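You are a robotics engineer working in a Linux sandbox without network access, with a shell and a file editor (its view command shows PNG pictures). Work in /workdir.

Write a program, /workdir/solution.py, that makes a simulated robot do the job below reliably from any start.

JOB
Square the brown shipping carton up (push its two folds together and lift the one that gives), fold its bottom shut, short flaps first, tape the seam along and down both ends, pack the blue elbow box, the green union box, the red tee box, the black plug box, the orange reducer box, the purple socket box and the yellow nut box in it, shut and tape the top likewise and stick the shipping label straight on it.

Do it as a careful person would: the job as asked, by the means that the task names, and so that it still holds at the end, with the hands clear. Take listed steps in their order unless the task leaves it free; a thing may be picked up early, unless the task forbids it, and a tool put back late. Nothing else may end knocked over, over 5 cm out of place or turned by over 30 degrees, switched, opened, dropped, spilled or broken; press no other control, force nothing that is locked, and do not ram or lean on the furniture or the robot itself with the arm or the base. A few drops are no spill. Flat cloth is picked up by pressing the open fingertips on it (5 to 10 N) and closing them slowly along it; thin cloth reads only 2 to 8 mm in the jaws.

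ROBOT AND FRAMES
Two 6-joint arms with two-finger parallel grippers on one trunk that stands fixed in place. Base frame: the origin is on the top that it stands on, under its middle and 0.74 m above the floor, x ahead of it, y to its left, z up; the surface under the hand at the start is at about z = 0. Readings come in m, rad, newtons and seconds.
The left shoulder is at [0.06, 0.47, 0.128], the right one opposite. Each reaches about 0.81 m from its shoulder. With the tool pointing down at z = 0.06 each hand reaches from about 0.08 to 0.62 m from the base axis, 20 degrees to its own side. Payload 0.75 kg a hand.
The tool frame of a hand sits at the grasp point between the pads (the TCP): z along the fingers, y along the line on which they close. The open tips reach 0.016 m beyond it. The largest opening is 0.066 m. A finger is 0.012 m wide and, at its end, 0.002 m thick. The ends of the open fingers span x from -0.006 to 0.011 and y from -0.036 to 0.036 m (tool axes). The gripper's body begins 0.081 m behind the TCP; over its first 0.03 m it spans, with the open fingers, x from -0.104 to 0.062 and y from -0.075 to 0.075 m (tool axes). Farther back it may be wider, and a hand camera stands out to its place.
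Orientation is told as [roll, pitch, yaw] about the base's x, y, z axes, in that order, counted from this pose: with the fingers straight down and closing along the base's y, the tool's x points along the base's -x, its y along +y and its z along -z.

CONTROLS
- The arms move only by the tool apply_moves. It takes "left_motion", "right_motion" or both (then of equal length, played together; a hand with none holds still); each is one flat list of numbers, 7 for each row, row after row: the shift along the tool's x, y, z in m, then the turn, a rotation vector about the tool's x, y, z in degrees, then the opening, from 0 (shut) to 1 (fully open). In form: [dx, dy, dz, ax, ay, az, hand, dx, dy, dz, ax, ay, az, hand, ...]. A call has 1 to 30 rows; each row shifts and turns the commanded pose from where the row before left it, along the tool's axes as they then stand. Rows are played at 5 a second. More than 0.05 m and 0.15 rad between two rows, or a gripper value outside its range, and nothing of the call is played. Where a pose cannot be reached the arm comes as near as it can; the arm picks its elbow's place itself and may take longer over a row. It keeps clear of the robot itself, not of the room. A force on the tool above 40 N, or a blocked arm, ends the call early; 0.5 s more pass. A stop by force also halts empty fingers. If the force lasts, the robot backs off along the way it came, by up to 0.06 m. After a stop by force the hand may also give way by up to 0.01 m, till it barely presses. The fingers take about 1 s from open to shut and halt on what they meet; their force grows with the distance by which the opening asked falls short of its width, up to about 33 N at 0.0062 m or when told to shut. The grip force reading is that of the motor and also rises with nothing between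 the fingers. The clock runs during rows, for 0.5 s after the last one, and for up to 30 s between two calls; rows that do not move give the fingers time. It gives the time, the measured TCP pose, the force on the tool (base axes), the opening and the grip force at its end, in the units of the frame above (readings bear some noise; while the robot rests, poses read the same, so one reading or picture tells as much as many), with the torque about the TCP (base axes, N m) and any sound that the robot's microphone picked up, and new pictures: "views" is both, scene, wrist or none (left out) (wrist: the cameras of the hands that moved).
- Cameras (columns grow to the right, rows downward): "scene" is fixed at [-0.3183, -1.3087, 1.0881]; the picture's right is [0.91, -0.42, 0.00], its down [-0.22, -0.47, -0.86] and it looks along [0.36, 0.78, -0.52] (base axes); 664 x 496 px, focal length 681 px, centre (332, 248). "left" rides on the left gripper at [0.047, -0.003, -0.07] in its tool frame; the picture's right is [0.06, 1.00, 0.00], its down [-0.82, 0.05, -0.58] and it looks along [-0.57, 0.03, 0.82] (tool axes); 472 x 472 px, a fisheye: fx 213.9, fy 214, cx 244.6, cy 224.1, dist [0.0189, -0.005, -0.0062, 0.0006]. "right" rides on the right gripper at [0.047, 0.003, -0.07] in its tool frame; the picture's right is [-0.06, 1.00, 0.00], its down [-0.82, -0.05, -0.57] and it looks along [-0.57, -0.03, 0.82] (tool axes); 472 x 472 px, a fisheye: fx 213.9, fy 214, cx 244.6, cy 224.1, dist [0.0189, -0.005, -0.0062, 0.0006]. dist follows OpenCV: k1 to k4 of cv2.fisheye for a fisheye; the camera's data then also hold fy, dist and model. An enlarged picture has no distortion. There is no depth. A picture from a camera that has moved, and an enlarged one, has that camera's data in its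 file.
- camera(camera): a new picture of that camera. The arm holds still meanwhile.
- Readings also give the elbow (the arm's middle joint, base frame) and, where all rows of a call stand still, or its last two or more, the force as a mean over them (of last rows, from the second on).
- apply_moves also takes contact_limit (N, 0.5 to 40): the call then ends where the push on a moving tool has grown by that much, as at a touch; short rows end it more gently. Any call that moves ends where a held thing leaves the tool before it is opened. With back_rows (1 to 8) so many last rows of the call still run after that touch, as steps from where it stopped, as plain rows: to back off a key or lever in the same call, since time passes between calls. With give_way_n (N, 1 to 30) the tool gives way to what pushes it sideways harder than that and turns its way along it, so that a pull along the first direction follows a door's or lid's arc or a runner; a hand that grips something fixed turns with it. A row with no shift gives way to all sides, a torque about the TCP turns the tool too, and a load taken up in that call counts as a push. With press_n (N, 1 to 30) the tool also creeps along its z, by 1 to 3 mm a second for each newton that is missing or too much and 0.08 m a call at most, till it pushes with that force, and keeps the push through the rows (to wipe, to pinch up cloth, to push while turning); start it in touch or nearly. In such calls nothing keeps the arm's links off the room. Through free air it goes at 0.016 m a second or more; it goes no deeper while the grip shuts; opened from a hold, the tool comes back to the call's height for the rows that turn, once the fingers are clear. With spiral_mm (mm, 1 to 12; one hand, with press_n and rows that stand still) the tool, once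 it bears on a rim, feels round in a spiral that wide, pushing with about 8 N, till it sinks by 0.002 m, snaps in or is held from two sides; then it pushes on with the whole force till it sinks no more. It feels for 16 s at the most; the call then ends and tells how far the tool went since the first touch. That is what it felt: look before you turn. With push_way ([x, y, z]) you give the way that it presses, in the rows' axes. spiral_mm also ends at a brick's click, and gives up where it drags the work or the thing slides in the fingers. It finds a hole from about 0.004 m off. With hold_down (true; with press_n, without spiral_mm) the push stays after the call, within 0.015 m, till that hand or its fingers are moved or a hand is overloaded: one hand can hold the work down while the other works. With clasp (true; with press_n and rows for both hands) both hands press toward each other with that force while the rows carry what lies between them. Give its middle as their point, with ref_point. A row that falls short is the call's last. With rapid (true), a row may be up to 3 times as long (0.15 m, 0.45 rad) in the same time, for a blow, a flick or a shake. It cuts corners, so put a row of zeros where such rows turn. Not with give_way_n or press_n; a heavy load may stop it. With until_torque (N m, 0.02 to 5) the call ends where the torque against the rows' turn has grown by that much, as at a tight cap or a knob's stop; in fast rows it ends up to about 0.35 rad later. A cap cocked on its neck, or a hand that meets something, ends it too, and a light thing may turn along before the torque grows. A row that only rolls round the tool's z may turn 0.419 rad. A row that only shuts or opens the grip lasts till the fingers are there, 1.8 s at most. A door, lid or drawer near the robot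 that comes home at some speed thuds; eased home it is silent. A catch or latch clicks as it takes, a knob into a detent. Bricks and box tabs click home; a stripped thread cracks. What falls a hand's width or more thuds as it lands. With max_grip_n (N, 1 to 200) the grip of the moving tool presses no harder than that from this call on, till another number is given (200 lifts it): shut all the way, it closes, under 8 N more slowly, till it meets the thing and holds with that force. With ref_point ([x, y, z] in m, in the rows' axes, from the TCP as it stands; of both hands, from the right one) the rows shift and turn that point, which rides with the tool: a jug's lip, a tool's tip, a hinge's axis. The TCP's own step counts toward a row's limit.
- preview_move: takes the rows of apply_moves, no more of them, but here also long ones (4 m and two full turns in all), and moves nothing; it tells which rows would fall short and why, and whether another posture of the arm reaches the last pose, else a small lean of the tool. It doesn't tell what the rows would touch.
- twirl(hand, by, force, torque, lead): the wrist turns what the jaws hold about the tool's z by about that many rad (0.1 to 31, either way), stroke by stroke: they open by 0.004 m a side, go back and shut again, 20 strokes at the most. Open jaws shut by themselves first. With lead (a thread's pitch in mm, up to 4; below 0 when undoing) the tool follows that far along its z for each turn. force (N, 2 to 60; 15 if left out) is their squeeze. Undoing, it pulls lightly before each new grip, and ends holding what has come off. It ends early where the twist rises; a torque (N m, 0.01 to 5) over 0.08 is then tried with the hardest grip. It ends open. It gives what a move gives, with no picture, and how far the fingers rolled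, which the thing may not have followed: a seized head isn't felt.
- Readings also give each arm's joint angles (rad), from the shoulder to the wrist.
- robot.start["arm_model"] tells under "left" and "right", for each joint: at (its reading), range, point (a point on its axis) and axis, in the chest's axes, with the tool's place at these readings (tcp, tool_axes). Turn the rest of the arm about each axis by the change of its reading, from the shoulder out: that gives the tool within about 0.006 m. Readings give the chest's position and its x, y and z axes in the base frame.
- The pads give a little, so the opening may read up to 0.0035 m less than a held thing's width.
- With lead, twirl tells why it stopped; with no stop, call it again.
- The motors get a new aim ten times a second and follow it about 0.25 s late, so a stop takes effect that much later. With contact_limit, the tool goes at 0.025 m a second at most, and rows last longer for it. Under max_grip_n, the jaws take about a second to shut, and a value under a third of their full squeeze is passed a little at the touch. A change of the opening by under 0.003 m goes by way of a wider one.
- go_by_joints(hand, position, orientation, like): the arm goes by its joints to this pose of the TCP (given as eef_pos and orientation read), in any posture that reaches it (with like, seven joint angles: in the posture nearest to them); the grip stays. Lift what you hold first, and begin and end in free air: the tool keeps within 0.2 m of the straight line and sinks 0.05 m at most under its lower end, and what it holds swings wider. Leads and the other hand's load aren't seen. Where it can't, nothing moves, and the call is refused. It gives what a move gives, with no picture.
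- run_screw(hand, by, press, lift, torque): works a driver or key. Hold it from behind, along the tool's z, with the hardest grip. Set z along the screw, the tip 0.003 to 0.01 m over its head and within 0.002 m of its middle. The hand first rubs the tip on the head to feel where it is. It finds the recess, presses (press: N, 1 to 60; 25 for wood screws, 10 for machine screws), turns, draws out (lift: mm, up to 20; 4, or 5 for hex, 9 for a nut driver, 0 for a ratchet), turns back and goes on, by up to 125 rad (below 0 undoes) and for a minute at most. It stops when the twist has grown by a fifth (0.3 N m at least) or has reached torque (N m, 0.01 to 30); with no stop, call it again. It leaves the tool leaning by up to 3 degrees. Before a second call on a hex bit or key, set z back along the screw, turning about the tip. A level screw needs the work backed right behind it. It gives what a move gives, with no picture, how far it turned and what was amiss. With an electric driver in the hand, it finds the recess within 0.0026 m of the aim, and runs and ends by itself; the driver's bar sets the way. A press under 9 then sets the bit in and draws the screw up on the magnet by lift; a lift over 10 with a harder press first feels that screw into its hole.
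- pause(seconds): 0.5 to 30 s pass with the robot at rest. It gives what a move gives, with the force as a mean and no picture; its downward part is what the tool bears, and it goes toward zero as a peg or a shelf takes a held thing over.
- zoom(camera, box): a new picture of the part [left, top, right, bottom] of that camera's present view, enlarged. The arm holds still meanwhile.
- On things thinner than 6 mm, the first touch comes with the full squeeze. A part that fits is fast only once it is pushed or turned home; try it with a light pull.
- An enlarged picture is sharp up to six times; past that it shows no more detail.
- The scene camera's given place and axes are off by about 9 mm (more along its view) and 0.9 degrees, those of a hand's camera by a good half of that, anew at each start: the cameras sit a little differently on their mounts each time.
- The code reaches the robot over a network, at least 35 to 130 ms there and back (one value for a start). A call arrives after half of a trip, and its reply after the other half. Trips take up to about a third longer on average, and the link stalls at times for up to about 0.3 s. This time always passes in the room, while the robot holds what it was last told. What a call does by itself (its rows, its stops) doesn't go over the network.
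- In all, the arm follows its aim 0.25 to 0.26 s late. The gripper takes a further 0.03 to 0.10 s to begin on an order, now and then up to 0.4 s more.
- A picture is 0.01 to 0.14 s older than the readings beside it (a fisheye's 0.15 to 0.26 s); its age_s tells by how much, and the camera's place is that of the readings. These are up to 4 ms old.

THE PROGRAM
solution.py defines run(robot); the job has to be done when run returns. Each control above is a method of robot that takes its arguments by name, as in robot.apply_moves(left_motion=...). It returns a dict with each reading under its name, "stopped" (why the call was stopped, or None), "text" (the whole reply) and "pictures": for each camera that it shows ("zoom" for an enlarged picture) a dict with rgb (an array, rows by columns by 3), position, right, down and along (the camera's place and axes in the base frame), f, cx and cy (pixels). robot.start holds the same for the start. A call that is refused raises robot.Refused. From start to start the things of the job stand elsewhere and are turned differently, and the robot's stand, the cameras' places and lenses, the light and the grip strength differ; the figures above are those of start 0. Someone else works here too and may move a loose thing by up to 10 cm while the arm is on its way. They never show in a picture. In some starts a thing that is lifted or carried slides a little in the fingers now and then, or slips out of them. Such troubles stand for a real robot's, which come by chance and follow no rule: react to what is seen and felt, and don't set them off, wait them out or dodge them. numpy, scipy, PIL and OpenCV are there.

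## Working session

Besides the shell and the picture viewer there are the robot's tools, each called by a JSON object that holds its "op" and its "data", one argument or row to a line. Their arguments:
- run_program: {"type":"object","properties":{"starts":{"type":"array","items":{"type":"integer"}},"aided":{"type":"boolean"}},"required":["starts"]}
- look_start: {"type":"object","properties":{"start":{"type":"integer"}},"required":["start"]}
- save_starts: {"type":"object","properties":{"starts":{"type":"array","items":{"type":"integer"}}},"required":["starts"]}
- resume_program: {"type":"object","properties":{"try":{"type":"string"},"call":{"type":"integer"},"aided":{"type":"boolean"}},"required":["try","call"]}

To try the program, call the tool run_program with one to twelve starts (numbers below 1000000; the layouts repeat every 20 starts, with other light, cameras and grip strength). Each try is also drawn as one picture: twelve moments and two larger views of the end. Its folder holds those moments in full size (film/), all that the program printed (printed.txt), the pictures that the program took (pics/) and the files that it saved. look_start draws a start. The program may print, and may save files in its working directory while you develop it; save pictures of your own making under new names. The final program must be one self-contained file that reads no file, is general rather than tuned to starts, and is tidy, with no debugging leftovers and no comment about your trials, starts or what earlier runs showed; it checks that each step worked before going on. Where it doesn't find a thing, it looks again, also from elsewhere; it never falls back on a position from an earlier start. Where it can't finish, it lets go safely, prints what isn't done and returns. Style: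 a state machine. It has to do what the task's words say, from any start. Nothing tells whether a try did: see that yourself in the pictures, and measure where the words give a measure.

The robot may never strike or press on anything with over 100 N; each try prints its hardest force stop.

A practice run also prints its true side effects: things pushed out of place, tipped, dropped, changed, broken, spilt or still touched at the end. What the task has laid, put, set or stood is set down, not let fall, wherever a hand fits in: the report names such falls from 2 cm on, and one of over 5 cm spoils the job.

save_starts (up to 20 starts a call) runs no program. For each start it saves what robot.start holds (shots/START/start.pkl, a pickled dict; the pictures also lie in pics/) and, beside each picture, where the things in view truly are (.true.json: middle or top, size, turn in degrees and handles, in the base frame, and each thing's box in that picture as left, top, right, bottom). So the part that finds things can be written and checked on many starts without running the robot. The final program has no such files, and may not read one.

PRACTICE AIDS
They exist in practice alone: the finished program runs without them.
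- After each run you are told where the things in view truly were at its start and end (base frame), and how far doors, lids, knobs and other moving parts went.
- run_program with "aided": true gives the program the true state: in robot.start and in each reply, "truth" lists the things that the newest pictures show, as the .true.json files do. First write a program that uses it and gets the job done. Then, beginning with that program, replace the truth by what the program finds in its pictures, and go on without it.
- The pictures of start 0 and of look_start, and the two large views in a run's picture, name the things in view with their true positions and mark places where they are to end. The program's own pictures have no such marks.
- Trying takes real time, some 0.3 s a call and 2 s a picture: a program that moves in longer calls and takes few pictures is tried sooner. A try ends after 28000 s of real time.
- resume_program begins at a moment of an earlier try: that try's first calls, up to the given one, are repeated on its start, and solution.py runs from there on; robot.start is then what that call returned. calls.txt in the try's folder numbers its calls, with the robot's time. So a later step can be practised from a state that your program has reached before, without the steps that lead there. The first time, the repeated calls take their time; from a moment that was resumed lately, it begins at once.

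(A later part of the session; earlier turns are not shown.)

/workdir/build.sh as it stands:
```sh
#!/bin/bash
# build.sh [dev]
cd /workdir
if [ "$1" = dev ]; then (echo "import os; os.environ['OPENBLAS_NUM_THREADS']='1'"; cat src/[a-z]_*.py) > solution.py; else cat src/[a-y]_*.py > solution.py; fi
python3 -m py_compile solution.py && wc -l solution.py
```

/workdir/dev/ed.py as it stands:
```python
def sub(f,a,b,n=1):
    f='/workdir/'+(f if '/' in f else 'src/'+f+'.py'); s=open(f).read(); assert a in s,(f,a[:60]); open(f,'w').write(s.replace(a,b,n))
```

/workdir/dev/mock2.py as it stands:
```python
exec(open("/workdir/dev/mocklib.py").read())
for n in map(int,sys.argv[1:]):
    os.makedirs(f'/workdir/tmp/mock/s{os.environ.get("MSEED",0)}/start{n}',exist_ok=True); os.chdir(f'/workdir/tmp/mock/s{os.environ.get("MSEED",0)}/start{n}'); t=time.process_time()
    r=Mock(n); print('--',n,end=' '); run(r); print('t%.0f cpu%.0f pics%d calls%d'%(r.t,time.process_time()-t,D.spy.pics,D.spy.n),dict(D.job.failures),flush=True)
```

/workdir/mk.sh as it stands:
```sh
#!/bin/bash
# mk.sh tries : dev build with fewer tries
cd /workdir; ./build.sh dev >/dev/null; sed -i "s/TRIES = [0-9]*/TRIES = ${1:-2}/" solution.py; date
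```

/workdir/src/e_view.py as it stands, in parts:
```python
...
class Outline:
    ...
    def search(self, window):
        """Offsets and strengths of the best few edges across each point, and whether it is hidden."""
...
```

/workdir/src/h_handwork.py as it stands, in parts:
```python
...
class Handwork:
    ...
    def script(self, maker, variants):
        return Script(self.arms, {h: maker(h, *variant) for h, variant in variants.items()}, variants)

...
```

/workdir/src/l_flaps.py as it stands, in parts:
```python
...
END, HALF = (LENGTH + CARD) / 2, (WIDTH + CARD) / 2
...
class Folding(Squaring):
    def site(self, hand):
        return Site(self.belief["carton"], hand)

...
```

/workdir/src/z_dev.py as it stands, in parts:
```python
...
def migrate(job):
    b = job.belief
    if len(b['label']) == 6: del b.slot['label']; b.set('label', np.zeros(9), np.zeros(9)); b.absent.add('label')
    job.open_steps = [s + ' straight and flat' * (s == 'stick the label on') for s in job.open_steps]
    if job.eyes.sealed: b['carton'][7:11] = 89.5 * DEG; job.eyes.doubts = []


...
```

```bash
cd /workdir; cat src/z_dev.py
```

```text
# ================================================================ development hooks (not in the final program)
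import json, os, pickle, re, time, traceback, copyreg
from scipy.optimize import least_squares
np.set_printoptions(precision=3, suppress=True, linewidth=250)
PRE = 'brown shipping carton'


class Spy:
    def __init__(s, robot):
        s.r = robot; s.start = robot.start; s.Refused = robot.Refused; s.truth = {}; s.base = 0; s.t = robot.start.get('time_s', 0); s.n = 0; s.note(robot.start); s.pics = 0
    def note(s, r):
        for t in r.get('truth') or []: s.truth[t['name']] = dict(t, n=s.n)
        s.t = r.get('time_s', s.t)
    def __getattr__(s, k):
        f = getattr(s.r, k)
        def g(**a):
            s.n += 1
            try: r = f(**a)
            except s.Refused as e: say('REFUSED', k, str(e)[:200]); raise
            if k == 'apply_moves' and D.job and type(s.r).__name__ != 'Mock':
                with open('ft.txt', 'a') as ft:
                    for h in HANDS:
                        if h + '_motion' in a: print(s.n, int(h == 'right'), D.job.belief.load[h], *read_joints(r, h), *D.job.arms.way[h].round(2), *r[h + '_contact_force'], *r[h + '_ft_torque'], file=ft)
            s.note(r); s.pics += k in ('camera', 'zoom')
            extra = [l for l in (r.get('text') or '').split('\n') if l and not l.startswith(('left', 'right', 'chest', 'time', 'stops so far', 'hardest press'))] if k not in ('camera', 'zoom') else []
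            if r.get('stopped') or extra: say('   ', k, 'STOP' if r.get('stopped') else '', r.get('stopped') or '', ' / '.join(extra)[:260])
            return r
        return g


class D:
    spy = job = log = None; cfg = {}; looks = 0; start = 0


def say(*a):
    if D.log is None: return
    print('#%d t%.0f' % (D.spy.n, D.spy.t), *a, file=D.log, flush=True)


def mm(v): return (np.asarray(v) * 1000).round().astype(int)


def true_name(n):
    if n in BOXES: return next((k for k in D.spy.truth if k.startswith(n) and k.endswith('box')), None)
    return {'gun': 'red tape gun', 'feeder': 'label feeder', 'label': 'shipping label'}.get(n)


def carton_truth(since):
    T = {n: t for n, t in D.spy.truth.items() if n.startswith(PRE) and t['n'] >= since}; a = None; fl = []
    for n, t in sorted(T.items()):
        if n.endswith('wall'): a = 180 - t['now'] if 'back' in n else t['now']
        if n.endswith('flap') and abs(t['now']) > 1.5: fl.append('%s%s%d' % (n[22], n.split()[4][0].upper(), round(t['now'])))
    c = T.get(PRE); w = {n.split()[3]: np.array(t['centre']) for n, t in T.items() if n.endswith('wall')}
    if c: w['front'] = np.array(c['centre'])
    mid = (w['front'] + w['back']) / 2 if 'front' in w and 'back' in w else (w['left'] + w['right']) / 2 if 'left' in w and 'right' in w else None
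    return 'TRUE %s yaw%s tilt%s a%s %s' % (None if mid is None else mm(mid), c and c['yaw'], c and c['tilt'], a and round(a), ' '.join(fl))


def carton_text(b):
    c = b['carton']; return 'carton %s %s sk%.0f up%s' % (mm(c[:3]), (c[3:6] / DEG).round().astype(int), c[6] / DEG, (c[7:11] / DEG).round().astype(int))


def draw(view, match, path):
    im = np.clip(view.rgb * 205, 0, 255).astype('u1'); k = 0
    for o in getattr(match, 'outlines', []):
        n = len(o.point)
        if o.view is view:
            for u, a, c in zip(view.pixels(o.point), match.matched[k:k + n], match.counted[k:k + n]):
                cv2.circle(im, tuple((u * 16).astype(int)), 17, (0, 255, 0) if a else (255, 0, 0) if c else (255, 0, 255), -1, cv2.LINE_AA, 4)
        k += n
    cv2.putText(im, os.path.basename(path)[:-4], (4, 16), 0, 0.55, (255, 255, 0), 2)
    cv2.imwrite(path, im[..., ::-1], [cv2.IMWRITE_JPEG_QUALITY, 88])


def wrap_method(cls, name, after=None, before=None):
    f = getattr(cls, name)
    def g(self, *a, **k):
        ctx = before(self, *a, **k) if before else None
        r = f(self, *a, **k)
        if after: after(self, r, ctx, *a, **k)
        return r
    setattr(cls, name, g)


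def before_study(e, views, *a, **k):
    D.looks += 1
    if D.cfg.get('save', 1):
        os.makedirs('looks', exist_ok=True)
        pickle.dump((e.belief.__dict__, [(v.camera, v.packed, v.balls, v.white) for v in views], a, k, (e.tumbled, e.unsure, e.doubts, e.stowed, e.floors), D.spy.truth), open('looks/%03d.pkl' % D.spy.n, 'wb'))
    return time.process_time()


def after_study(e, m, t0, views, *a, **k):
    b = e.belief; since = D.spy.n - len(views) + 1; out = []
    for n in b.things():
        s, g = m.tally(n)
        if s >= 8 or g >= 8:
            t = D.spy.truth.get(true_name(n)); err = ''
            if t and t['n'] >= since and n != 'feeder':
                d = b.pose(n)[0] - t['centre']
                if norm(d) > 0.012 or n in b.holder: err = str(mm(d)).replace(' ', ',').replace(',,', ',').replace(',,', ',')
            if err or g < 0.7 * s or n == 'carton': out.append('%s %d/%d%s' % (n[:3] if n in THINGS else n[0] + 'f', g, s, err))
    say('look', ''.join(v.camera[0] for v in views), '%.1fs' % (time.process_time() - t0), ' '.join(out), 'UNSURE %s' % sorted(e.unsure) if e.unsure else '')
    if m.tally('carton')[0] > 40 and D.job.state not in ('survey', 'pack') and len(views) > 1: say('     ', carton_text(b), '|', carton_truth(since))
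    if D.cfg.get('save', 1):
        for v in views: draw(v, m, 'looks/%03d_%s.jpg' % (D.spy.n, v.camera[0]))


def after_view(e, v, ctx, camera, picture):
    v.packed = dict(picture, rgb=cv2.imencode('.png', picture['rgb'], [cv2.IMWRITE_PNG_COMPRESSION, 1])[1])


def roller_text():
    t = D.spy.truth.get('red tape gun'); b = D.job.belief
    if D.job.state != 'tape' or not t or t['n'] < D.spy.n or 'gun' not in b.holder: return ''
    Gexp = b.pose('gun')[1]; h = np.array(t['handles'][0]) - t['centre']
    def res(w):
        G = rot(w) @ Gexp
        return [*((G @ [-0.093, -0.017, 0] - h) / 0.0005), (np.degrees(np.arccos(G[2, 2])) - t['tilt']) / 0.3, (np.abs(G[2]) @ t['size'] - (t['foot_top_z'][1] - t['foot_top_z'][0])) / 0.0005, *(w / 0.3), w @ Gexp[:, 0] / 0.02]
    G = rot(least_squares(res, np.zeros(3)).x) @ Gexp; P = t['centre'] + G @ ROLLER
    w = {n.split()[3]: np.array(x['centre']) for n, x in D.spy.truth.items() if n.endswith('wall') and x['n'] >= D.spy.n}; c = D.spy.truth.get(PRE)
    if c and c['n'] >= D.spy.n: w['front'] = np.array(c['centre'])
    mid = (w['front'] + w['back']) / 2 if 'front' in w and 'back' in w else (w['left'] + w['right']) / 2 if 'left' in w and 'right' in w else b['carton'][:3]
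    R = turn(2, b['carton'][3]); return 'roller%s rot%s' % (mm((P - mid) @ R - 0.0527 * Z), (rotvec(R.T @ G @ GUN_UPRIGHT.T) / DEG).round().astype(int))


def after_follow(a, r, ctx, *args, **k):
    hs = [h for h in HANDS if h in k]
    say('  ', getattr(D, 'stage', ''), roller_text(), ' '.join('%s%s w%.0f' % (h[0], mm(a.held_back(h)), a.width(h) * 1000) for h in hs), carton_truth(D.spy.n) if D.cfg.get('truth') else '')


def script_run(self, *names, _run=Script.run, **k):
    for n in names:
        D.stage = n; _run(self, n, **k); D.stage = ''
        if n in D.cfg.get('snap', ()): snap(n)


def snap(tag, camera='scene', at=None, radius=0.22):
    e = D.job.eyes; v = e.close_up(D.job.belief.pose('carton')[0] + 0.03 * Z if at is None else at, radius, camera); os.makedirs('looks', exist_ok=True)
    draw(v, None, 'looks/%03d_%s.jpg' % (D.spy.n, tag.replace(' ', '_'))); say('      snap', tag, carton_truth(D.spy.n))


def job_step(self, _step=Job.step):
    say('=====', self.state, 'cpu %.0f pics %d real %.0f' % (time.process_time(), D.spy.pics, time.time() - D.t0))
    if self.state in D.cfg.get('stop', ()): self.state = 'done'; return
    _step(self)
    checkpoint(self)


def checkpoint(job):
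    own = lambda o: {k: v for k, v in o.__dict__.items() if k not in ('robot', 'belief', 'arms', 'eyes', 'whole', 'keep_out')}
    whole = {c: (v.packed, v.white) for c, v in job.eyes.whole.items()}
    pickle.dump((D.spy.n, D.spy.t, own(job), own(job.arms), own(job.eyes), job.belief.__dict__, whole), open('ck_%03d_%s.pkl' % (D.spy.n, job.state), 'wb'))


def migrate(job):
    b = job.belief
    if len(b['label']) == 6: del b.slot['label']; b.set('label', np.zeros(9), np.zeros(9)); b.absent.add('label')
    job.open_steps = [s + ' straight and flat' * (s == 'stick the label on') for s in job.open_steps]
    if job.eyes.sealed: b['carton'][7:11] = 89.5 * DEG; job.eyes.doubts = []


def unpack(p): return dict(p, rgb=cv2.imdecode(p['rgb'], 1))


def run(robot):
    m = re.search(r'start(\d+)', os.getcwd()); D.start = int(m.group(1)) if m else getattr(robot, 'number', 0); D.t0 = time.time()
    D.cfg = json.load(open('/workdir/tmp/cfg.json')); D.log = open('log.txt', 'w'); D.spy = spy = Spy(robot)
    if not hasattr(D, 'wrapped'):
        D.wrapped = 1
        if type(robot).__name__ != 'Mock': wrap_method(Eyes, 'study', after_study, before_study); wrap_method(Eyes, 'view', after_view)
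        wrap_method(Eyes, 'seek', lambda e, r, c, n, v: r and say('   found', n, mm(e.belief[n][:3]), (e.belief[n][3:6] / DEG).round()))
        wrap_method(Arms, 'follow', after_follow)
        wrap_method(Labelling, 'label_faults', lambda j, r, *a: say('   label', np.round(r, 4), j.belief['label'], D.spy.truth.get('shipping label')))
        wrap_method(Taping, 'pick_gun', lambda j, *a: say('   grasp', j.arms.reply.get('right_grasp_force')))
        wrap_method(Taping, 'tape_cover', lambda j, r, *a: say('   cover', np.round(r, 2)))
        wrap_method(Handwork, 'go', before=lambda j, ch: say('  go', ' '.join('%s %.2f %s q%s' % (h[0], c.score, str([np.round(x, 2).tolist() if isinstance(x, (float, np.ndarray)) else x for x in c.option[2]]) if len(c.option) > 2 else '', c.start.round(1)) for h, c in ch.items())))
        wrap_method(Job, 'after', before=lambda j, t: say('TROUBLE', ' < '.join('%s:%d' % (f.name, f.lineno) for f in traceback.extract_tb(__import__('sys').exc_info()[2])[::-1] if f.name not in ('g', 'step')), '::', __import__('sys').exc_info()[1]))
        wrap_method(Surveying, 'find_side_wall', lambda j, *a: say('   wall', j.arms.walls))
        wrap_method(Turning, 'choose_place', lambda j, r, c, jobs, up, *a: say('   place', jobs, r, [float(round(j.ease(x, r, up), 2)) for x in jobs], '%.1fs' % (time.process_time() - c)), lambda *a: time.process_time())
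        wrap_method(Squaring, 'flat_place', lambda j, r, c: say('   flat place', place_of(j.belief['carton']), r))
        Script.run = script_run; Job.step = job_step
        exec(open('/workdir/dev/extra.py').read(), globals())
    resumed = robot.start.get('time_s', 1) > 0
    if resumed:
        spy.n, spy.t, j, a, e, b, whole = pickle.load(open('/workdir/tmp/resume_%d.pkl' % D.start, 'rb')); spy.start = a['reply']
    D.job = job = Job(spy)
    if resumed:
        job.__dict__.update(j); job.arms.__dict__.update(a); job.eyes.__dict__.update(e); job.belief.__dict__.update(b); migrate(job); job.failures.clear(); job.rounds = collections.Counter(); job.eyes.__dict__.setdefault('sealed', False); job.eyes.stowed = job.packed
        for c, (p, w) in whole.items():
            v = job.eyes.whole[c] = View(unpack(p), c, job.belief, np.zeros((0, 4)), w); v.packed = p
            if c != 'scene': v.in_tool = CAMERA_AXES[c]
        job.state = D.cfg.get('state', job.state)
    try: job.run()
    except Exception as x: say('CRASH', repr(x)[:200], ' < '.join('%s:%s:%d' % (os.path.basename(f.filename)[:3], f.name, f.lineno) for f in traceback.extract_tb(x.__traceback__)[::-1])); print('CRASH', repr(x)[:200])
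    say('END cpu %.0f pics %d real %.0f' % (time.process_time(), spy.pics, time.time() - D.t0), dict(job.failures))
```

```bash
cd /workdir; cat > tmp/st2.py <<'E'
import glob,re,sys
for run in sys.argv[1:]:
  for d in sorted(glob.glob('/workdir/runs/%s_*'%run)):
    rows=[];cur=None;pend=''
    try: L=open(d+'/log.txt')
    except: continue
    for l in L:
        m=re.search(r' (\w+) +roller\[([^\]]*)\] rot\[([^\]]*)\]',l)
        if 'heard' in l and 'snap' in l: pend='snap'
        if '  cover' in l and cur is not None: cur['cover']=l.split('cover')[1].strip()
        if not m: continue
        st=m[1]; p=[int(x) for x in m[2].split()]; r=[int(x) for x in m[3].split()]
        if st=='lower' and (cur is None or 'climb' in cur): cur={'sn':[]}; rows.append(cur); cur['z']=re.search(r'TRUE \[[^\]]* (\d+)\]',l)[1]
        if cur is not None:
            cur[st]=(p,r)
            if pend: cur['sn'].append(st)
        pend=''
    for c in rows:
        print(d[-11:],c['z'].rjust(3),' '.join(f"{k[:3]}{c[k][0][0]:4d},{c[k][0][1]:3d},{c[k][0][2]:3d}" for k in ('stick','climb','edge') if k in c),c['sn'],c.get('cover'))
E
python3 tmp/st2.py 088 089 090 091
```

```text
089_start38  52 sti 127, 16,-37 cli 115, 20, 19 edg  73, 16, 14 ['edge', 'down', 'tear'] None
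090_start38  52 sti 103, 39,-31 cli 120, 25, 17 edg  74,  0, 12 ['down'] [1. 1. 1.]
091_start40 126 sti 127,  1,-43 cli 119,  7, 21 edg  71, -3, 12 ['tear'] [1. 1. 1.]
091_start40  52 sti 128,  1,-44 cli 116, 11, 22 edg  73, -1, 12 ['tear'] [1. 1. 1.]
091_start42 126 sti 126, 11,-44 cli 114, 20, 17 edg  71,  3, 12 ['tear'] [1. 1. 1.]
091_start42  52 sti 126,  3,-43 cli 114, 14, 17 edg  73,  2, 11 ['tear'] [1. 1. 1.]
091_start43 126 sti 126, 10,-40 cli 117, 18, 21 edg  70,  5, 15 ['tear'] [1. 1. 1.]
091_start43  55 sti 126,  7,-35 cli 115, 22, 24 edg  71,  5, 12 ['tear'] [1. 1. 1.]
091_start44 126 sti 126,  2,-44 cli 115, 12, 19 edg  64,  5, 16 ['leave'] [1.   1.   0.43]
091_start44 126 sti 127,  3,-43 cli 110, 13, 18 edg  68, -5, 16 ['tear'] [1. 1. 1.]
091_start45 126 sti 129,  2,-42 cli 114, 13, 22 edg  67,  2, 16 ['tear'] [1. 1. 1.]
091_start45  55 sti 127,  9,-44 cli 108, 19, 21 edg  67,  5, 12 ['edge', 'tear'] [0.95 0.57 1.  ]
091_start45  55 sti 127, 10,-45 cli 108, 19, 21 edg  67,  5, 12 ['edge', 'tear'] [0.95 0.57 1.  ]
091_start45  55 sti 126,  9,-43 cli 110, 22, 24 edg  68,  6, 12 ['edge', 'tear'] [0.95 0.57 1.  ]
091_start46 126 sti 127,  5,-41 cli 116, 10, 20 edg  68, 10, 17 ['tear'] None
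091_start48 126 sti 127,  5,-41 cli 113, 10, 21 edg  73,  0, 12 ['tear'] [1. 1. 1.]
091_start49 126 sti 127,  4,-43 cli 115, 12, 19 edg  67, -1, 14 ['tear'] [1. 1. 1.]
091_start49  54 sti 127,  4,-45 cli 113, 22, 19 edg  69,  6, 11 ['edge', 'tear'] [0.95 0.57 1.  ]
091_start49  53 sti 126,  3,-44 cli 115, 19, 19 edg  67,  2, 11 ['tear'] [1. 1. 1.]
091_start58 126 sti 128, 10,-45 cli 113, 19, 18 edg  68,  7, 12 ['tear'] [1. 1. 1.]
091_start58  52 sti 126,  7,-45 cli 114, 15, 22 edg  71,  4, 12 ['tear'] [1. 1. 1.]
091_start59 126 sti 126,  4,-42 cli 112, 12, 18 edg  65,  2, 16 ['tear'] [1. 1. 1.]
091_start59  56 sti 128,  6,-41 cli 113, 26, 22 edg  69,  1, 12 ['tear'] [1. 1. 1.]
```

```bash
cd /workdir; cat src/y_job.py src/h_handwork.py
```

```text
# ---------------------------------------------------------------- the job

class Job(Labelling):
    """A state machine: each state does one step, checks it, and names the next state."""

    TRIES = 5
    ROUNDS = collections.defaultdict(lambda: 8, fold=24, recover=60)

    def __init__(self, robot):
        super().__init__(robot)
        self.state = self.resumed = "survey"
        self.failures, self.rounds = collections.Counter(), collections.Counter()
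        self.side, self.taped, self.dropped = "bottom", set(), set()
        self.packed, self.goal_place = self.eyes.stowed, WORK_PLACE
        self.gun_home = self.gun_left_at = None
        self.cramped = False
        self.open_steps = ["square the carton", "fold the bottom", "tape the bottom", "pack the boxes",
                           "fold the top", "tape the top", "stick the label on straight and flat"]

    def tick_off(self, step):
        if step in self.open_steps:
            self.open_steps.remove(step)

    def do_survey(self):
        self.survey()
        return "make_room"

    def do_make_room(self):
        self.goal_place = self.choose_place(("fold", "tape"), False)
        self.make_room()
        return "square"

    def do_square(self):
        if self.belief["carton"][SKEW] < SQUARE_ENOUGH * DEG:
            self.square()
        return "stand_up"

    def do_stand_up(self):
        if abs(self.belief["carton"][4]) > 10 * DEG:
            self.suit_lying_carton()
            self.stand_up()
        self.tick_off("square the carton")
        return "fold"

    def do_fold(self):
        if self.folded():
            self.tick_off(f"fold the {self.side}")
            self.suit_carton_to("tape")
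            return "take_gun"
        self.suit_carton_to("fold", "tape")
        self.fold_next()
        return "fold"

    def do_take_gun(self):
        self.pick_gun()
        return "tape"

    def do_tape(self):
        if "gun" not in self.belief.holder:
            return "take_gun"
        self.tape()
        self.taped.add(self.side)
        return "return_gun"

    def do_return_gun(self):
        if "gun" not in self.belief.holder:
            self.pick_gun()
        self.put_gun_back()
        if not self.gun_is_home() and self.rounds[self.task()] < 3:
            return "return_gun"
        return "check_tape" if self.side in self.taped else "fold"

    def do_check_tape(self):
        if self.tape_holds():
            self.tick_off(f"tape the {self.side}")
        elif self.failures[self.task()] < 2:
            self.taped.discard(self.side)
            self.eyes.sealed = False
            raise Trouble("the tape has gaps", then="fold")
        return "turn_over" if self.side == "bottom" else "take_label"

    def do_turn_over(self):
        if not self.upright():
            self.suit_carton_to("turn")
            self.goal_place = self.choose_place(("fold", "tape", "pack"), True, (1, -1))
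            self.carry_carton(self.goal_place, (1, -1))
            return "turn_over"
        self.side, self.eyes.sealed = "top", False
        self.eyes.floors = (0, CARTON_FLOOR, CARTON_FLOOR + BOX_SIZE[2])
        return "splay"

    def do_splay(self):
        self.suit_carton_to("fold", "tape", "pack")
        self.bend_long(-85, SPLAYED, hold=10)
        if self.folds()[0].max() > -30:
            raise Trouble("the long flaps do not stay open")
        self.rest("right")
        return "pack"

    def do_pack(self):
        name = next((name for name in BOXES if name not in self.packed), None)
        if name is None:
            self.tick_off("pack the boxes")
            self.belief.absent.update(BOXES)
            return "fold"
        if not self.in_carton(name):
            self.pack_box(name)
        if self.in_carton(name):
            self.packed.append(name)
        return "pack"

    def do_reopen(self):
        """The left hand has found no way into the carton: see to its flaps and its place anew."""
        if self.belief.held_by("left"):
            self.park_box(self.belief.held_by("left"), self.carton_plots())
        self.expect_flaps(SPLAYED, SPLAYED, 0, doubt=10)
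        self.inspect("carton")
        self.suit_carton_to("pack", "fold")
        return "splay"

    def do_take_label(self):
        self.pick_label()
        return "stick_label"

    def do_stick_label(self):
        if "label" in self.belief.holder:
            self.stick_label()
        return "smooth_label"

    def do_smooth_label(self):
        if "label" in self.eyes.unsure:
            self.inspect("label")
        self.smooth_label()
        askew, lifted = self.label_faults()
        if lifted > 0.005 and self.rounds[self.task()] < 3:
            return "smooth_label"
        if askew < 8 and lifted < 0.008:
            self.tick_off("stick the label on straight and flat")
        return "finish"

    def do_finish(self):
        self.rest(*HANDS)
        return "done"

    def do_recover(self):
        """Get the hands clear after trouble, and doubt what they may have pushed."""
        if "carton" in self.belief:
            self.belief.loosen("carton", carton_noise(0.005, 3))
            self.eyes.unsure.add("carton")
        for h in HANDS:
            if not self.belief.held_by(h) and self.arms.width(h) > self.arms.opening[h] + 0.0015:
                self.arms.grip(**{h: min(FULL_OPENING, self.arms.width(h) + 0.015)})
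        for h in HANDS:
            if Room(self.arms, h).gaps(self.arms.posture(h))[0] < 0.03:
                self.withdraw(h)
        return self.resumed

    def do_give_up(self):
        """Lay down what the hands hold, and take them away."""
        for hand in HANDS:
            with contextlib.suppress(Trouble, self.robot.Refused):
                if self.belief.held_by(hand) == "gun":
                    self.put_gun_back()
                elif self.belief.held_by(hand) in BOXES:
                    self.park_box(self.belief.held_by(hand), self.carton_plots())
            with contextlib.suppress(Trouble, self.robot.Refused):
                if self.belief.held_by(hand):
                    self.lay_down(self.belief.held_by(hand), hand)
        for hand in HANDS:
            with contextlib.suppress(Trouble, self.robot.Refused):
                self.rest(hand)
        return "done"

    def task(self):
        return self.state, self.side, len(self.packed)

    def lose(self, name):
        """A thing has fallen; it may lie anywhere, any way up."""
        self.belief.let_go(name, JUST_FOUND)
        self.belief[name][2] = min(self.belief[name][2], 0.03)
        self.dropped.add(name)
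        self.eyes.unsure.add(name)
        self.eyes.tumbled.add(name)

    def after(self, trouble):
        """The state that follows trouble."""
        print(f"{self.state}: {trouble}")
        if isinstance(trouble, Slipped):
            self.lose(trouble.name)
        if self.state == "recover":
            return self.resumed
        self.cramped = isinstance(trouble, NoWay) and self.state in ("fold", "splay", "tape")
        self.failures[self.task()] += 1
        if not isinstance(trouble, (NoWay, Slipped)):
            self.arms.shun_postures()
        tries = self.TRIES * (2 if self.state == "fold" else 1)
        self.resumed = self.retry_from(trouble) if self.failures[self.task()] < tries else "give_up"
        return "recover"

    def retry_from(self, trouble):
        no_way = isinstance(trouble, NoWay)
        if self.state == "tape" and "gun" in self.belief.holder:
            return "return_gun"
        if self.state == "square" and no_way and self.belief["carton"][SKEW] < STILL_FLAT * DEG:
            return "make_room"
        if self.state == "pack" and no_way and self.belief.held_by("left"):
            return "reopen"
        return getattr(trouble, "then", None) or self.state

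    def step(self):
        self.rounds[self.task()] += 1
        if self.rounds[self.task()] > self.ROUNDS[self.state]:
            self.state = "give_up"
        try:
            if "carton" in self.eyes.unsure and self.state not in ("survey", "recover", "return_gun", "give_up"):
                self.inspect("carton", [h for h in HANDS if not self.belief.held_by(h)], self.eyes.doubts)
            following = getattr(self, "do_" + self.state)()
            if self.state != "recover":
                self.arms.shunned.clear()
            self.state = following
        except (Trouble, self.robot.Refused) as trouble:
            self.state = self.after(trouble)

    def run(self):
        while self.state != "done":
            self.step()
        print("Not done: " + ", ".join(self.open_steps) if self.open_steps else "The carton is packed, sealed and labelled.")


def run(robot):
    Job(robot).run()
# ---------------------------------------------------------------- what all the skills share

BENCH_MIDDLE = np.array([0.3, 0.0, 0.0])


def vantage(target, azimuth, pitch, distance, roll=0.0, opening=FULL_OPENING):
    """The pose from which a hand's camera sees a point just clear of the fingers."""
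    sight = heading(azimuth, pitch)
    R = rot(sight * roll * DEG) @ frame(sight, heading(azimuth + 90)) @ turn(1, 15 * DEG)
    return Pose(target - distance * sight - R @ CAMERA_AT["left"], R, opening)


def rolled(R, flip):
    return R @ HALF_ROLL if flip else R


class Script:
    """Named stages of poses for one or both hands."""

    def __init__(self, arms, stages, variants):
        self.arms, self.stages, self.variants = arms, stages, variants

    def run(self, *names, step=0.012, slack=None, must=True):
        """Play stages; slack is how far a hand may be held back at the end of each before it counts as jammed."""
        for name in names:
            paths = {h: stages[name] for h, stages in self.stages.items() if stages.get(name)}
            self.arms.follow(step=step, must=must, **paths)
            for h in paths:
                if slack and norm(self.arms.held_back(h)) > slack:
                    self.arms.learn_from_jam(h)
                    raise Trouble(f"the {h} hand jammed at '{name}'")

    def press(self, name, limit):
        """Play a stage of both hands, its end in short steps, until one is held back that far. Tells whether none was."""
        paths = {h: stages[name] for h, stages in self.stages.items()}
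        steps = [{h: path[:-2] for h, path in paths.items()}]
        steps += [{h: [between(path[k - 1], path[k], share)] for h, path in paths.items()} for k in (-2, -1) for share in (0.5, 1)]
        for step in steps:
            self.arms.follow(step=0.01, **step)
            if max(norm(self.arms.held_back(h)) for h in paths) > limit + 0.005 * (step is steps[-1]):
                return False
        return True


class Handwork:
    def __init__(self, robot):
        self.robot, self.belief = robot, Belief()
        self.arms = Arms(robot, self.belief)
        self.eyes = Eyes(robot, self.arms)

    def open_to(self, openings):
        changed = {h: opening for h, opening in openings.items()
                   if abs(opening - self.arms.opening[h]) > 0.001 and not self.belief.held_by(h)}
        if changed:
            self.arms.grip(**changed)

    def go(self, choices):
        """Travel to the first poses of the choices. An idle arm that is in the way steps aside."""
        self.open_to({h: choice.option[1][0].opening for h, choice in choices.items()})
        pace = 0.6 if "gun" in self.belief.holder or "label" in self.belief.holder else 1.0
        goals = {h: choice.start for h, choice in choices.items()}
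        for h, choice in choices.items():
            if OTHER[h] not in choices:
                room = Room(self.arms, h)
                if ball_gaps(room.balls(choice.postures, choice.openings), room.other).min() < 0.05:
                    self.rest(OTHER[h])
        try:
            self.arms.travel(pace, **goals)
        except NoPath:
            self.rest(*HANDS)
            self.arms.travel(pace, **goals)

    def rest(self, *hands):
        """Bring hands out of the way, each over its own side of the bench."""
        for h in hands:
            spots = [(0.01 * k, [Pose(np.array([x, y * SIDE[h], z]), turn(1, -lean * DEG) @ FINGERS_DOWN, self.arms.opening[h])])
                     for k, (z, x, y, lean) in enumerate(itertools.product((0.24, 0.3), (0.36, 0.3), (0.42, 0.36), (20, 45)))]
            choice = self.arms.choose({h: spots}, other=False)[h]
            self.arms.travel(0.6 if self.belief.held_by(h) else 1.0, **{h: choice.start})

    def face(self, target, hands, attempt=0, distance=0.3, pitch=45):
        """Turn hand cameras on a point, from another side at each attempt."""
        options = {}
        for h in hands:
            bearing = azimuth_of(target - SHOULDER[h]) + (0, 30, -30, 55)[attempt % 4] * SIDE[h]
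            options[h] = [(abs(aside) / 200 + abs(steeper) / 150 + abs(share - 1),
                           [vantage(target, bearing + aside, min(88, pitch + steeper), share * distance)])
                          for aside in (0, -25, 25, -55, 55) for steeper in (0, 15, -15, 35) for share in (1, 0.8, 1.2)]
        self.go(self.arms.choose(options, other=False))

    def glance(self, name, hands, guesses=()):
        """Look at a thing from where the hands are, and with the scene camera."""
        radius = 0.24 if name in ("carton", "gun") else 0.14
        views = [self.eyes.look(h) for h in hands] + [self.eyes.close_up(self.belief.pose(name)[0], radius)]
        return self.eyes.study(views, guesses=guesses)

    def inspect(self, name, hands=HANDS, guesses=(), pitch=45):
        """Step back and look a thing over; if it does not show, look from elsewhere."""
        for attempt in range(4):
            target = self.belief.pose(name)[0]
            self.face(target + 0.3 * target[2] * Z, hands, attempt, pitch=pitch)
            match = self.glance(name, hands, guesses)
            if match.confirms(name):
                return match
            self.eyes.tumbled.add(name)
            if name != "carton" and attempt and self.search(name):
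                return self.glance(name, hands)
        raise Trouble(f"the {name} is not to be seen")

    def search(self, name):
        """Look the whole bench over for a thing."""
        spots = [np.array([x, y, 0.0]) for y in (0.38, 0.15, -0.2, -0.42) for x in (0.08, 0.25, 0.48)]
        usual = self.belief.pose(name)[0] if name in self.belief else np.array([0.3, 0.35 if name in BOXES else -0.3, 0])
        if self.seen(name, "scene"):
            return True
        for spot in sorted(spots, key=lambda spot: norm(spot - usual)):
            hand = "left" if spot[1] > 0 else "right"
            hand = OTHER[hand] if self.belief.held_by(hand) else hand
            try:
                self.face(spot, [hand], pitch=60)
            except Trouble:
                continue
            if self.seen(name, hand):
                return True
        return False

    def seen(self, name, camera):
        views = [self.eyes.look(camera)]
        return self.eyes.seek(name, views) and self.eyes.study(views).confirms(name)

    def options(self, maker, variants):
        """Options for Arms.choose from a maker of stages; the two hands' stages are padded to equal length."""
        if not all(variants.values()):
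            raise NoWay("there is no way to choose from")
        made = {h: [(cost, maker(h, *variant), variant) for cost, *variant in variants[h]] for h in variants}
        samples = [made[h][0][1] for h in made]
        lengths = {name: max(len(stages.get(name, ())) for stages in samples) for name in max(samples, key=len)}

        def flatten(stages):
            poses = []
            for name, length in lengths.items():
                poses += stages.get(name, [])
                poses += poses[-1:] * (length - len(stages.get(name, ())))
            return poses

        return {h: [(cost, flatten(stages), variant) for cost, stages, variant in made[h]] for h in made}

    def score(self, maker, variants, ignore=(), touch=()):
        """How well the best of the variants suits the arms; -1 if none does."""
        try:
            return min(choice.score for choice in self.arms.choose(self.options(maker, variants), ignore, touch, False).values())
        except Trouble:
            return -1

    def easiest(self, maker, alternatives, ignore=(), touch=()):
        return max(alternatives, key=lambda variants: self.score(maker, variants, ignore, touch))

    def script(self, maker, variants):
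        return Script(self.arms, {h: maker(h, *variant) for h, variant in variants.items()}, variants)

    def prepare(self, name, maker, variants, ignore=(), touch=None):
        """Choose how the hands work on a thing, go to the first poses, and aim anew after a last look.

        The maker gives a hand's stages for a variant; variants lists (cost, *variant) for each hand.
        """
        for _ in range(4):
            choices = self.arms.choose(self.options(maker, variants), ignore, touch or [name], other=False)
            self.go(choices)
            if self.glance(name, list(variants)).doubts(name):
                self.glance(name, list(variants))
            if name in self.eyes.unsure and name not in self.belief.holder:
                self.inspect(name, list(variants))
                continue
            script = self.script(maker, {h: choice.option[2] for h, choice in choices.items()})
            if all(steps_between(choice.option[1][0], script.stages[h]["hover"][0], 0.02, 8 * DEG) == 1
                   for h, choice in choices.items()):
                return script
        raise Trouble(f"the {name} does not stay in one place")

    def withdraw(self, hand, distance=0.07):
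        """Draw a hand back from whatever it is at, by the first way that the arm can go."""
        pose = self.arms.pose(hand)
        back = -pose.R[:, 2]
        ways = [Z, back + 0.7 * Z] if self.belief.held_by(hand) else [back + 0.7 * Z, Z, back]
        if self.belief.held_by(hand) == "gun" and self.arms.limit_margin(hand, self.arms.posture(hand)) < 0.06:
            ways.insert(0, Z + unit(SHOULDER[hand] - pose.p) * FLAT)
        for share, way in itertools.product((1, 0.5), ways):
            try:
                return self.arms.follow(must=False, **{hand: [Pose(pose.p + share * distance * unit(way))]})
            except Trouble:
                continue
        return False

    def bear_down(self, hands, depth, least=0.012):
        """Lower fingertips that are near a surface until their aim lies this deep in it."""
        for _ in range(4):
            lacking = {h: depth - self.arms.held_back(h)[2] for h in hands}
            if max(abs(value) for value in lacking.values()) < 0.0013:
                return
            self.arms.follow(step=0.004, **{h: [Pose(self.arms.pose(h).p - np.clip(value, -least, least) * Z)]
                                            for h, value in lacking.items()})
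```

```bash
cd /workdir; cat > tmp/p160.py <<'E'
import sys; sys.path.insert(0,'dev')
from ed import sub
sub('m_tape','''        site = self.site("left")

        def at(s, z''','''        site, hop = self.site("left"), self.edge_hop

        def at(s, z''')
sub('m_tape','at(0.12, -0.013, 14, twist + 5)','at(0.12, 0.002 - hop, 14, twist + 5)')
sub('m_tape','[at(0.096, 0.015), at(0.093, -0.012), at(0.075, -0.012)]','[at(END - hop + 0.002, 0.015), at(END - hop, -0.012), at(0.075, -0.012)]')
sub('m_tape','''        script.run("edge", step=0.008)
''','''        arms.heard = ""
        script.run("edge", step=0.008)
        if "snap" in arms.heard:  # the strip has parted there, so the next one is to hop the edge more closely
            self.edge_hop = max(0.003, self.edge_hop - 0.004)
''')
sub('y_job','''        self.cramped = False
        self.open''','''        self.cramped, self.edge_hop = False, 0.011
        self.open''')
sub('y_job','except (Trouble, self.robot.Refused) as trouble:','except (Trouble, self.robot.Refused, np.linalg.LinAlgError) as trouble:')
sub('z_dev',"def migrate(job):\n","def migrate(job):\n    job.__dict__.setdefault('edge_hop', 0.011)\n")
E
python3 tmp/p160.py; ./mk.sh 5; MSEED=3 timeout 300 python3 dev/mock2.py 5 | tail -3; df -h /workdir | tail -1; du -sh runs; free -m
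```

```text
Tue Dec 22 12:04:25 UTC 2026
-- 5 The carton is packed, sealed and labelled.
t1014 cpu13 pics209 calls379 {}
/dev/vda        252G  8.8G   73G  11% /
6.5G	runs
               total        used        free      shared  buff/cache   available
Mem:            3984         379        3176          13         687        3605
Swap:              0           0           0
```

{"op": "run_program", "data": {
  "starts": [61,65,66,67,68,70,71,72,73,74,76,77],
  "aided": true
}}

```text
start 61: the program ran to its end; ended at 1212 s after 665 calls; force stops 0; side effects: none; picture: runs/094_start61/film.png
truly, at the start (base frame, m): brown shipping carton middle [0.18, 0.066, 0.002], turned -86.0 degrees; blue elbow box middle [0.288, 0.231, 0.018], turned 93.0 degrees; brown shipping carton inside top [0.135, 0.062, 0.079], turned -86.0 degrees; green union box middle [0.455, 0.255, 0.018], turned 0.0 degrees; red tee box middle [0.18, 0.283, 0.018], turned -67.0 degrees; black plug box middle [0.385, 0.334, 0.018], turned 122.0 degrees; orange reducer box middle [0.074, 0.299, 0.018], turned -124.0 degrees; purple socket box middle [0.064, 0.202, 0.018], turned 83.0 degrees; yellow nut box middle [0.295, 0.378, 0.018], turned 58.0 degrees; shipping label middle [0.296, -0.29, 0.075], turned -74.0 degrees; red tape gun middle [0.347, -0.464, 0.029], turned -4.0 degrees; label feeder middle [0.321, -0.283, 0.038], turned -74.0 degrees; brown shipping carton left top flap middle [0.262, 0.107, 0.008], turned to 0.0 degrees (shut 90.0, open 0.0); brown shipping carton right top flap middle [0.278, -0.112, 0.004], turned to -0.0 degrees (shut 90.0, open 0.0); brown shipping carton front top flap middle [0.268, 0.072, 0.002], turned to 0.0 degrees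 (shut 90.0, open 0.0); brown shipping carton left wall middle [0.177, 0.101, 0.008], turned to 2.0 degrees (shut 90.0, open 0.0)
truly, at the end (base frame, m): brown shipping carton middle [0.363, 0.013, 0.054], turned -50.0 degrees; shipping label middle [0.328, -0.029, 0.106], turned 40.0 degrees; red tape gun middle [0.343, -0.47, 0.029], turned 14.0 degrees; label feeder middle [0.322, -0.283, 0.038], turned -74.0 degrees; brown shipping carton right wall middle [0.377, -0.124, 0.053], turned to 87.7 degrees (shut 90.0, open 0.0); brown shipping carton right top flap middle [0.351, -0.096, 0.1], turned to 89.9 degrees (shut 90.0, open 0.0); brown shipping carton back top flap middle [0.277, -0.065, 0.103], turned to 90.1 degrees (shut 90.0, open 0.0); brown shipping carton back wall middle [0.248, -0.09, 0.052], turned to 92.3 degrees (shut 90.0, open 0.0); brown shipping carton front top flap middle [0.333, -0.012, 0.104], turned to 90.3 degrees (shut 90.0, open 0.0); brown shipping carton back bottom flap middle [0.278, -0.065, 0.002], turned to 89.5 degrees (shut 90.0, open 0.0); brown shipping carton left wall middle [0.234, 0.047, 0.053], turned to 87.7 degrees (shut 90.0, open 0.0); brown shipping carton left top flap middle [0.259, 0.019, 0.1], turned to 89.9 degrees (shut 90.0, open 0.0); carton leaflet middle [0.547, -0.045, 0.133], turned -93.0 degrees
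truly, parts that move: brown shipping carton left top flap turns from 90 (shut) to 0 (open) degrees: 0 at the start, 0 to 102.3 on the way, 89.9 at the end; brown shipping carton right top flap turns from 90 (shut) to 0 (open) degrees: -0 at the start, -0 to 98.7 on the way, 89.9 at the end; brown shipping carton front top flap turns from 90 (shut) to 0 (open) degrees: 0 at the start, -80.4 to 90.3 on the way, 90.3 at the end; brown shipping carton left wall turns from 90 (shut) to 0 (open) degrees: 2 at the start, 2 to 135 on the way, 87.7 at the end; brown shipping carton right wall turns from 90 (shut) to 0 (open) degrees: 2 at the start, 2 to 135 on the way, 87.7 at the end; brown shipping carton back top flap turns from 90 (shut) to 0 (open) degrees: 0 at the start, -89.4 to 90.3 on the way, 90.1 at the end; brown shipping carton left bottom flap turns from 90 (shut) to 0 (open) degrees: 0 at the start, 0 to 102.9 on the way, 89.6 at the end; brown shipping carton front bottom flap turns from 90 (shut) to 0 (open) degrees: 0 at the start, -2.6 to 90.3 on the way, 89.4 at the end
The carton is packed, sealed and labelled.

start 65: the program ran to its end; ended at 1171 s after 643 calls; force stops 0; side effects: none; picture: runs/094_start65/film.png
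truly, at the start (base frame, m): brown shipping carton middle [0.374, 0.078, 0.002], turned -87.0 degrees; blue elbow box middle [0.114, 0.024, 0.018], turned 70.0 degrees; brown shipping carton inside top [0.329, 0.076, 0.079], turned -87.0 degrees; green union box middle [0.146, 0.151, 0.018], turned -47.0 degrees; red tee box middle [0.539, 0.394, 0.018], turned -82.0 degrees; black plug box middle [0.371, 0.35, 0.018], turned -35.0 degrees; orange reducer box middle [0.14, 0.275, 0.018], turned 74.0 degrees; purple socket box middle [0.265, 0.276, 0.018], turned 42.0 degrees; yellow nut box middle [0.257, 0.497, 0.018], turned 90.0 degrees; shipping label middle [0.322, -0.246, 0.075], turned -90.0 degrees; red tape gun middle [0.351, -0.431, 0.029], turned 7.0 degrees; label feeder middle [0.348, -0.247, 0.038], turned -90.0 degrees; orange t-shirt middle [0.23, -0.793, 0.026]; brown shipping carton right bottom flap middle [0.297, -0.11, 0.004], turned to -0.0 degrees (shut 90.0, open 0.0); brown shipping carton right top flap middle [0.467, -0.103, 0.004], turned to -0.0 degrees (shut 90.0, open 0.0); brown shipping carton left wall middle [0.372, 0.113, 0.008], turned to 2.0 degrees (shut 90.0, open 0.0)
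truly, at the end (base frame, m): brown shipping carton middle [0.365, 0.032, 0.052], turned -47.0 degrees; shipping label middle [0.338, -0.009, 0.105], turned 43.0 degrees; red tape gun middle [0.348, -0.43, 0.029], turned 22.0 degrees; label feeder middle [0.348, -0.247, 0.038], turned -90.0 degrees; brown shipping carton right wall middle [0.386, -0.104, 0.052], turned to 87.9 degrees (shut 90.0, open 0.0); brown shipping carton right top flap middle [0.359, -0.077, 0.099], turned to 90.0 degrees (shut 90.0, open 0.0); brown shipping carton back top flap middle [0.283, -0.05, 0.103], turned to 90.1 degrees (shut 90.0, open 0.0); brown shipping carton back wall middle [0.255, -0.075, 0.052], turned to 92.1 degrees (shut 90.0, open 0.0); brown shipping carton left top flap middle [0.261, 0.034, 0.099], turned to 90.0 degrees (shut 90.0, open 0.0); brown shipping carton left wall middle [0.234, 0.061, 0.052], turned to 87.9 degrees (shut 90.0, open 0.0); brown shipping carton front top flap middle [0.337, 0.006, 0.103], turned to 90.3 degrees (shut 90.0, open 0.0); orange t-shirt middle [0.23, -0.793, 0.026]; carton leaflet middle [0.601, 0.075, 0.133], turned -88.0 degrees
truly, parts that move: brown shipping carton right bottom flap turns from 90 (shut) to 0 (open) degrees: -0 at the start, -0 to 98.3 on the way, 89.7 at the end; brown shipping carton right top flap turns from 90 (shut) to 0 (open) degrees: -0 at the start, -0 to 102.1 on the way, 90 at the end; brown shipping carton left wall turns from 90 (shut) to 0 (open) degrees: 2 at the start, 2 to 135 on the way, 87.9 at the end; brown shipping carton left bottom flap turns from 90 (shut) to 0 (open) degrees: 0 at the start, 0 to 99.4 on the way, 89.7 at the end; brown shipping carton left top flap turns from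 90 (shut) to 0 (open) degrees: 0 at the start, 0 to 99 on the way, 90 at the end; brown shipping carton front bottom flap turns from 90 (shut) to 0 (open) degrees: 0 at the start, -2 to 90.3 on the way, 90 at the end; brown shipping carton back wall turns from 90 (shut) to 0 (open) degrees: 178 at the start, 45 to 178 on the way, 92.1 at the end; brown shipping carton back bottom flap turns from 90 (shut) to 0 (open) degrees: 0 at the start, -1.9 to 90.3 on the way, 89.6 at the end
The carton is packed, sealed and labelled.

start 66: the program ran to its end; ended at 1259 s after 672 calls; force stops 1, the hardest at 63 N; side effects: none; picture: runs/094_start66/film.png
truly, at the start (base frame, m): brown shipping carton middle [0.349, 0.099, 0.002], turned -98.0 degrees; blue elbow box middle [0.578, 0.348, 0.018], turned -56.0 degrees; brown shipping carton inside top [0.305, 0.105, 0.079], turned -98.0 degrees; green union box middle [0.316, 0.399, 0.018], turned 119.0 degrees; red tee box middle [0.453, 0.318, 0.018], turned -164.0 degrees; black plug box middle [0.194, 0.311, 0.018], turned -46.0 degrees; orange reducer box middle [0.17, 0.091, 0.018], turned 84.0 degrees; purple socket box middle [0.362, 0.3, 0.018], turned 101.0 degrees; yellow nut box middle [0.232, 0.419, 0.018], turned 61.0 degrees; shipping label middle [0.237, -0.243, 0.075], turned -84.0 degrees; red tape gun middle [0.355, -0.391, 0.029], turned 1.0 degrees; label feeder middle [0.262, -0.24, 0.038], turned -84.0 degrees; brown shipping carton left bottom flap middle [0.27, 0.146, 0.008], turned to 0.0 degrees (shut 90.0, open 0.0); orange t-shirt middle [0.23, -0.793, 0.026]; brown shipping carton left wall middle [0.354, 0.134, 0.008], turned to 2.0 degrees (shut 90.0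, open 0.0); brown shipping carton right top flap middle [0.407, -0.096, 0.004], turned to -0.0 degrees (shut 90.0, open 0.0)
truly, at the end (base frame, m): brown shipping carton middle [0.373, 0.029, 0.052], turned -47.0 degrees; shipping label middle [0.347, -0.01, 0.105], turned 43.0 degrees; red tape gun middle [0.356, -0.386, 0.029], turned -1.0 degrees; label feeder middle [0.262, -0.24, 0.038], turned -84.0 degrees; brown shipping carton right wall middle [0.394, -0.108, 0.052], turned to 87.8 degrees (shut 90.0, open 0.0); brown shipping carton right top flap middle [0.367, -0.08, 0.099], turned to 90.0 degrees (shut 90.0, open 0.0); brown shipping carton back top flap middle [0.292, -0.054, 0.103], turned to 90.1 degrees (shut 90.0, open 0.0); brown shipping carton back wall middle [0.264, -0.08, 0.052], turned to 92.2 degrees (shut 90.0, open 0.0); brown shipping carton left top flap middle [0.269, 0.029, 0.099], turned to 90.0 degrees (shut 90.0, open 0.0); brown shipping carton left wall middle [0.242, 0.056, 0.052], turned to 87.8 degrees (shut 90.0, open 0.0); brown shipping carton front top flap middle [0.345, 0.003, 0.103], turned to 90.3 degrees (shut 90.0, open 0.0); carton leaflet middle [0.584, -0.067, 0.133], turned -91.0 degrees; orange t-shirt middle [0.23, -0.793, 0.026]
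truly, parts that move: brown shipping carton left bottom flap turns from 90 (shut) to 0 (open) degrees: 0 at the start, 0 to 95.4 on the way, 89.7 at the end; brown shipping carton left wall turns from 90 (shut) to 0 (open) degrees: 2 at the start, 2 to 135 on the way, 87.8 at the end; brown shipping carton right top flap turns from 90 (shut) to 0 (open) degrees: -0 at the start, -0 to 101.6 on the way, 90 at the end; brown shipping carton left top flap turns from 90 (shut) to 0 (open) degrees: 0 at the start, 0 to 98.7 on the way, 90 at the end; brown shipping carton front bottom flap turns from 90 (shut) to 0 (open) degrees: 0 at the start, -3.2 to 90.3 on the way, 90 at the end; brown shipping carton front top flap turns from 90 (shut) to 0 (open) degrees: 0 at the start, -84.2 to 90.3 on the way, 90.3 at the end; brown shipping carton back bottom flap turns from 90 (shut) to 0 (open) degrees: 0 at the start, -4.3 to 90.3 on the way, 90 at the end; brown shipping carton back wall turns from 90 (shut) to 0 (open) degrees: 178 at the start, 45 to 178 on the way, 92.2 at the end
return_gun: a move was stopped: stopped in row 7 (right hand): the force on the tool passed its limit at 63 N (the readings are from after the stop); the commanded pose is now the measured one
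The carton is packed, sealed and labelled.

start 67: the program ran to its end; ended at 1053 s after 542 calls; force stops 0; side effects: none; picture: runs/094_start67/film.png
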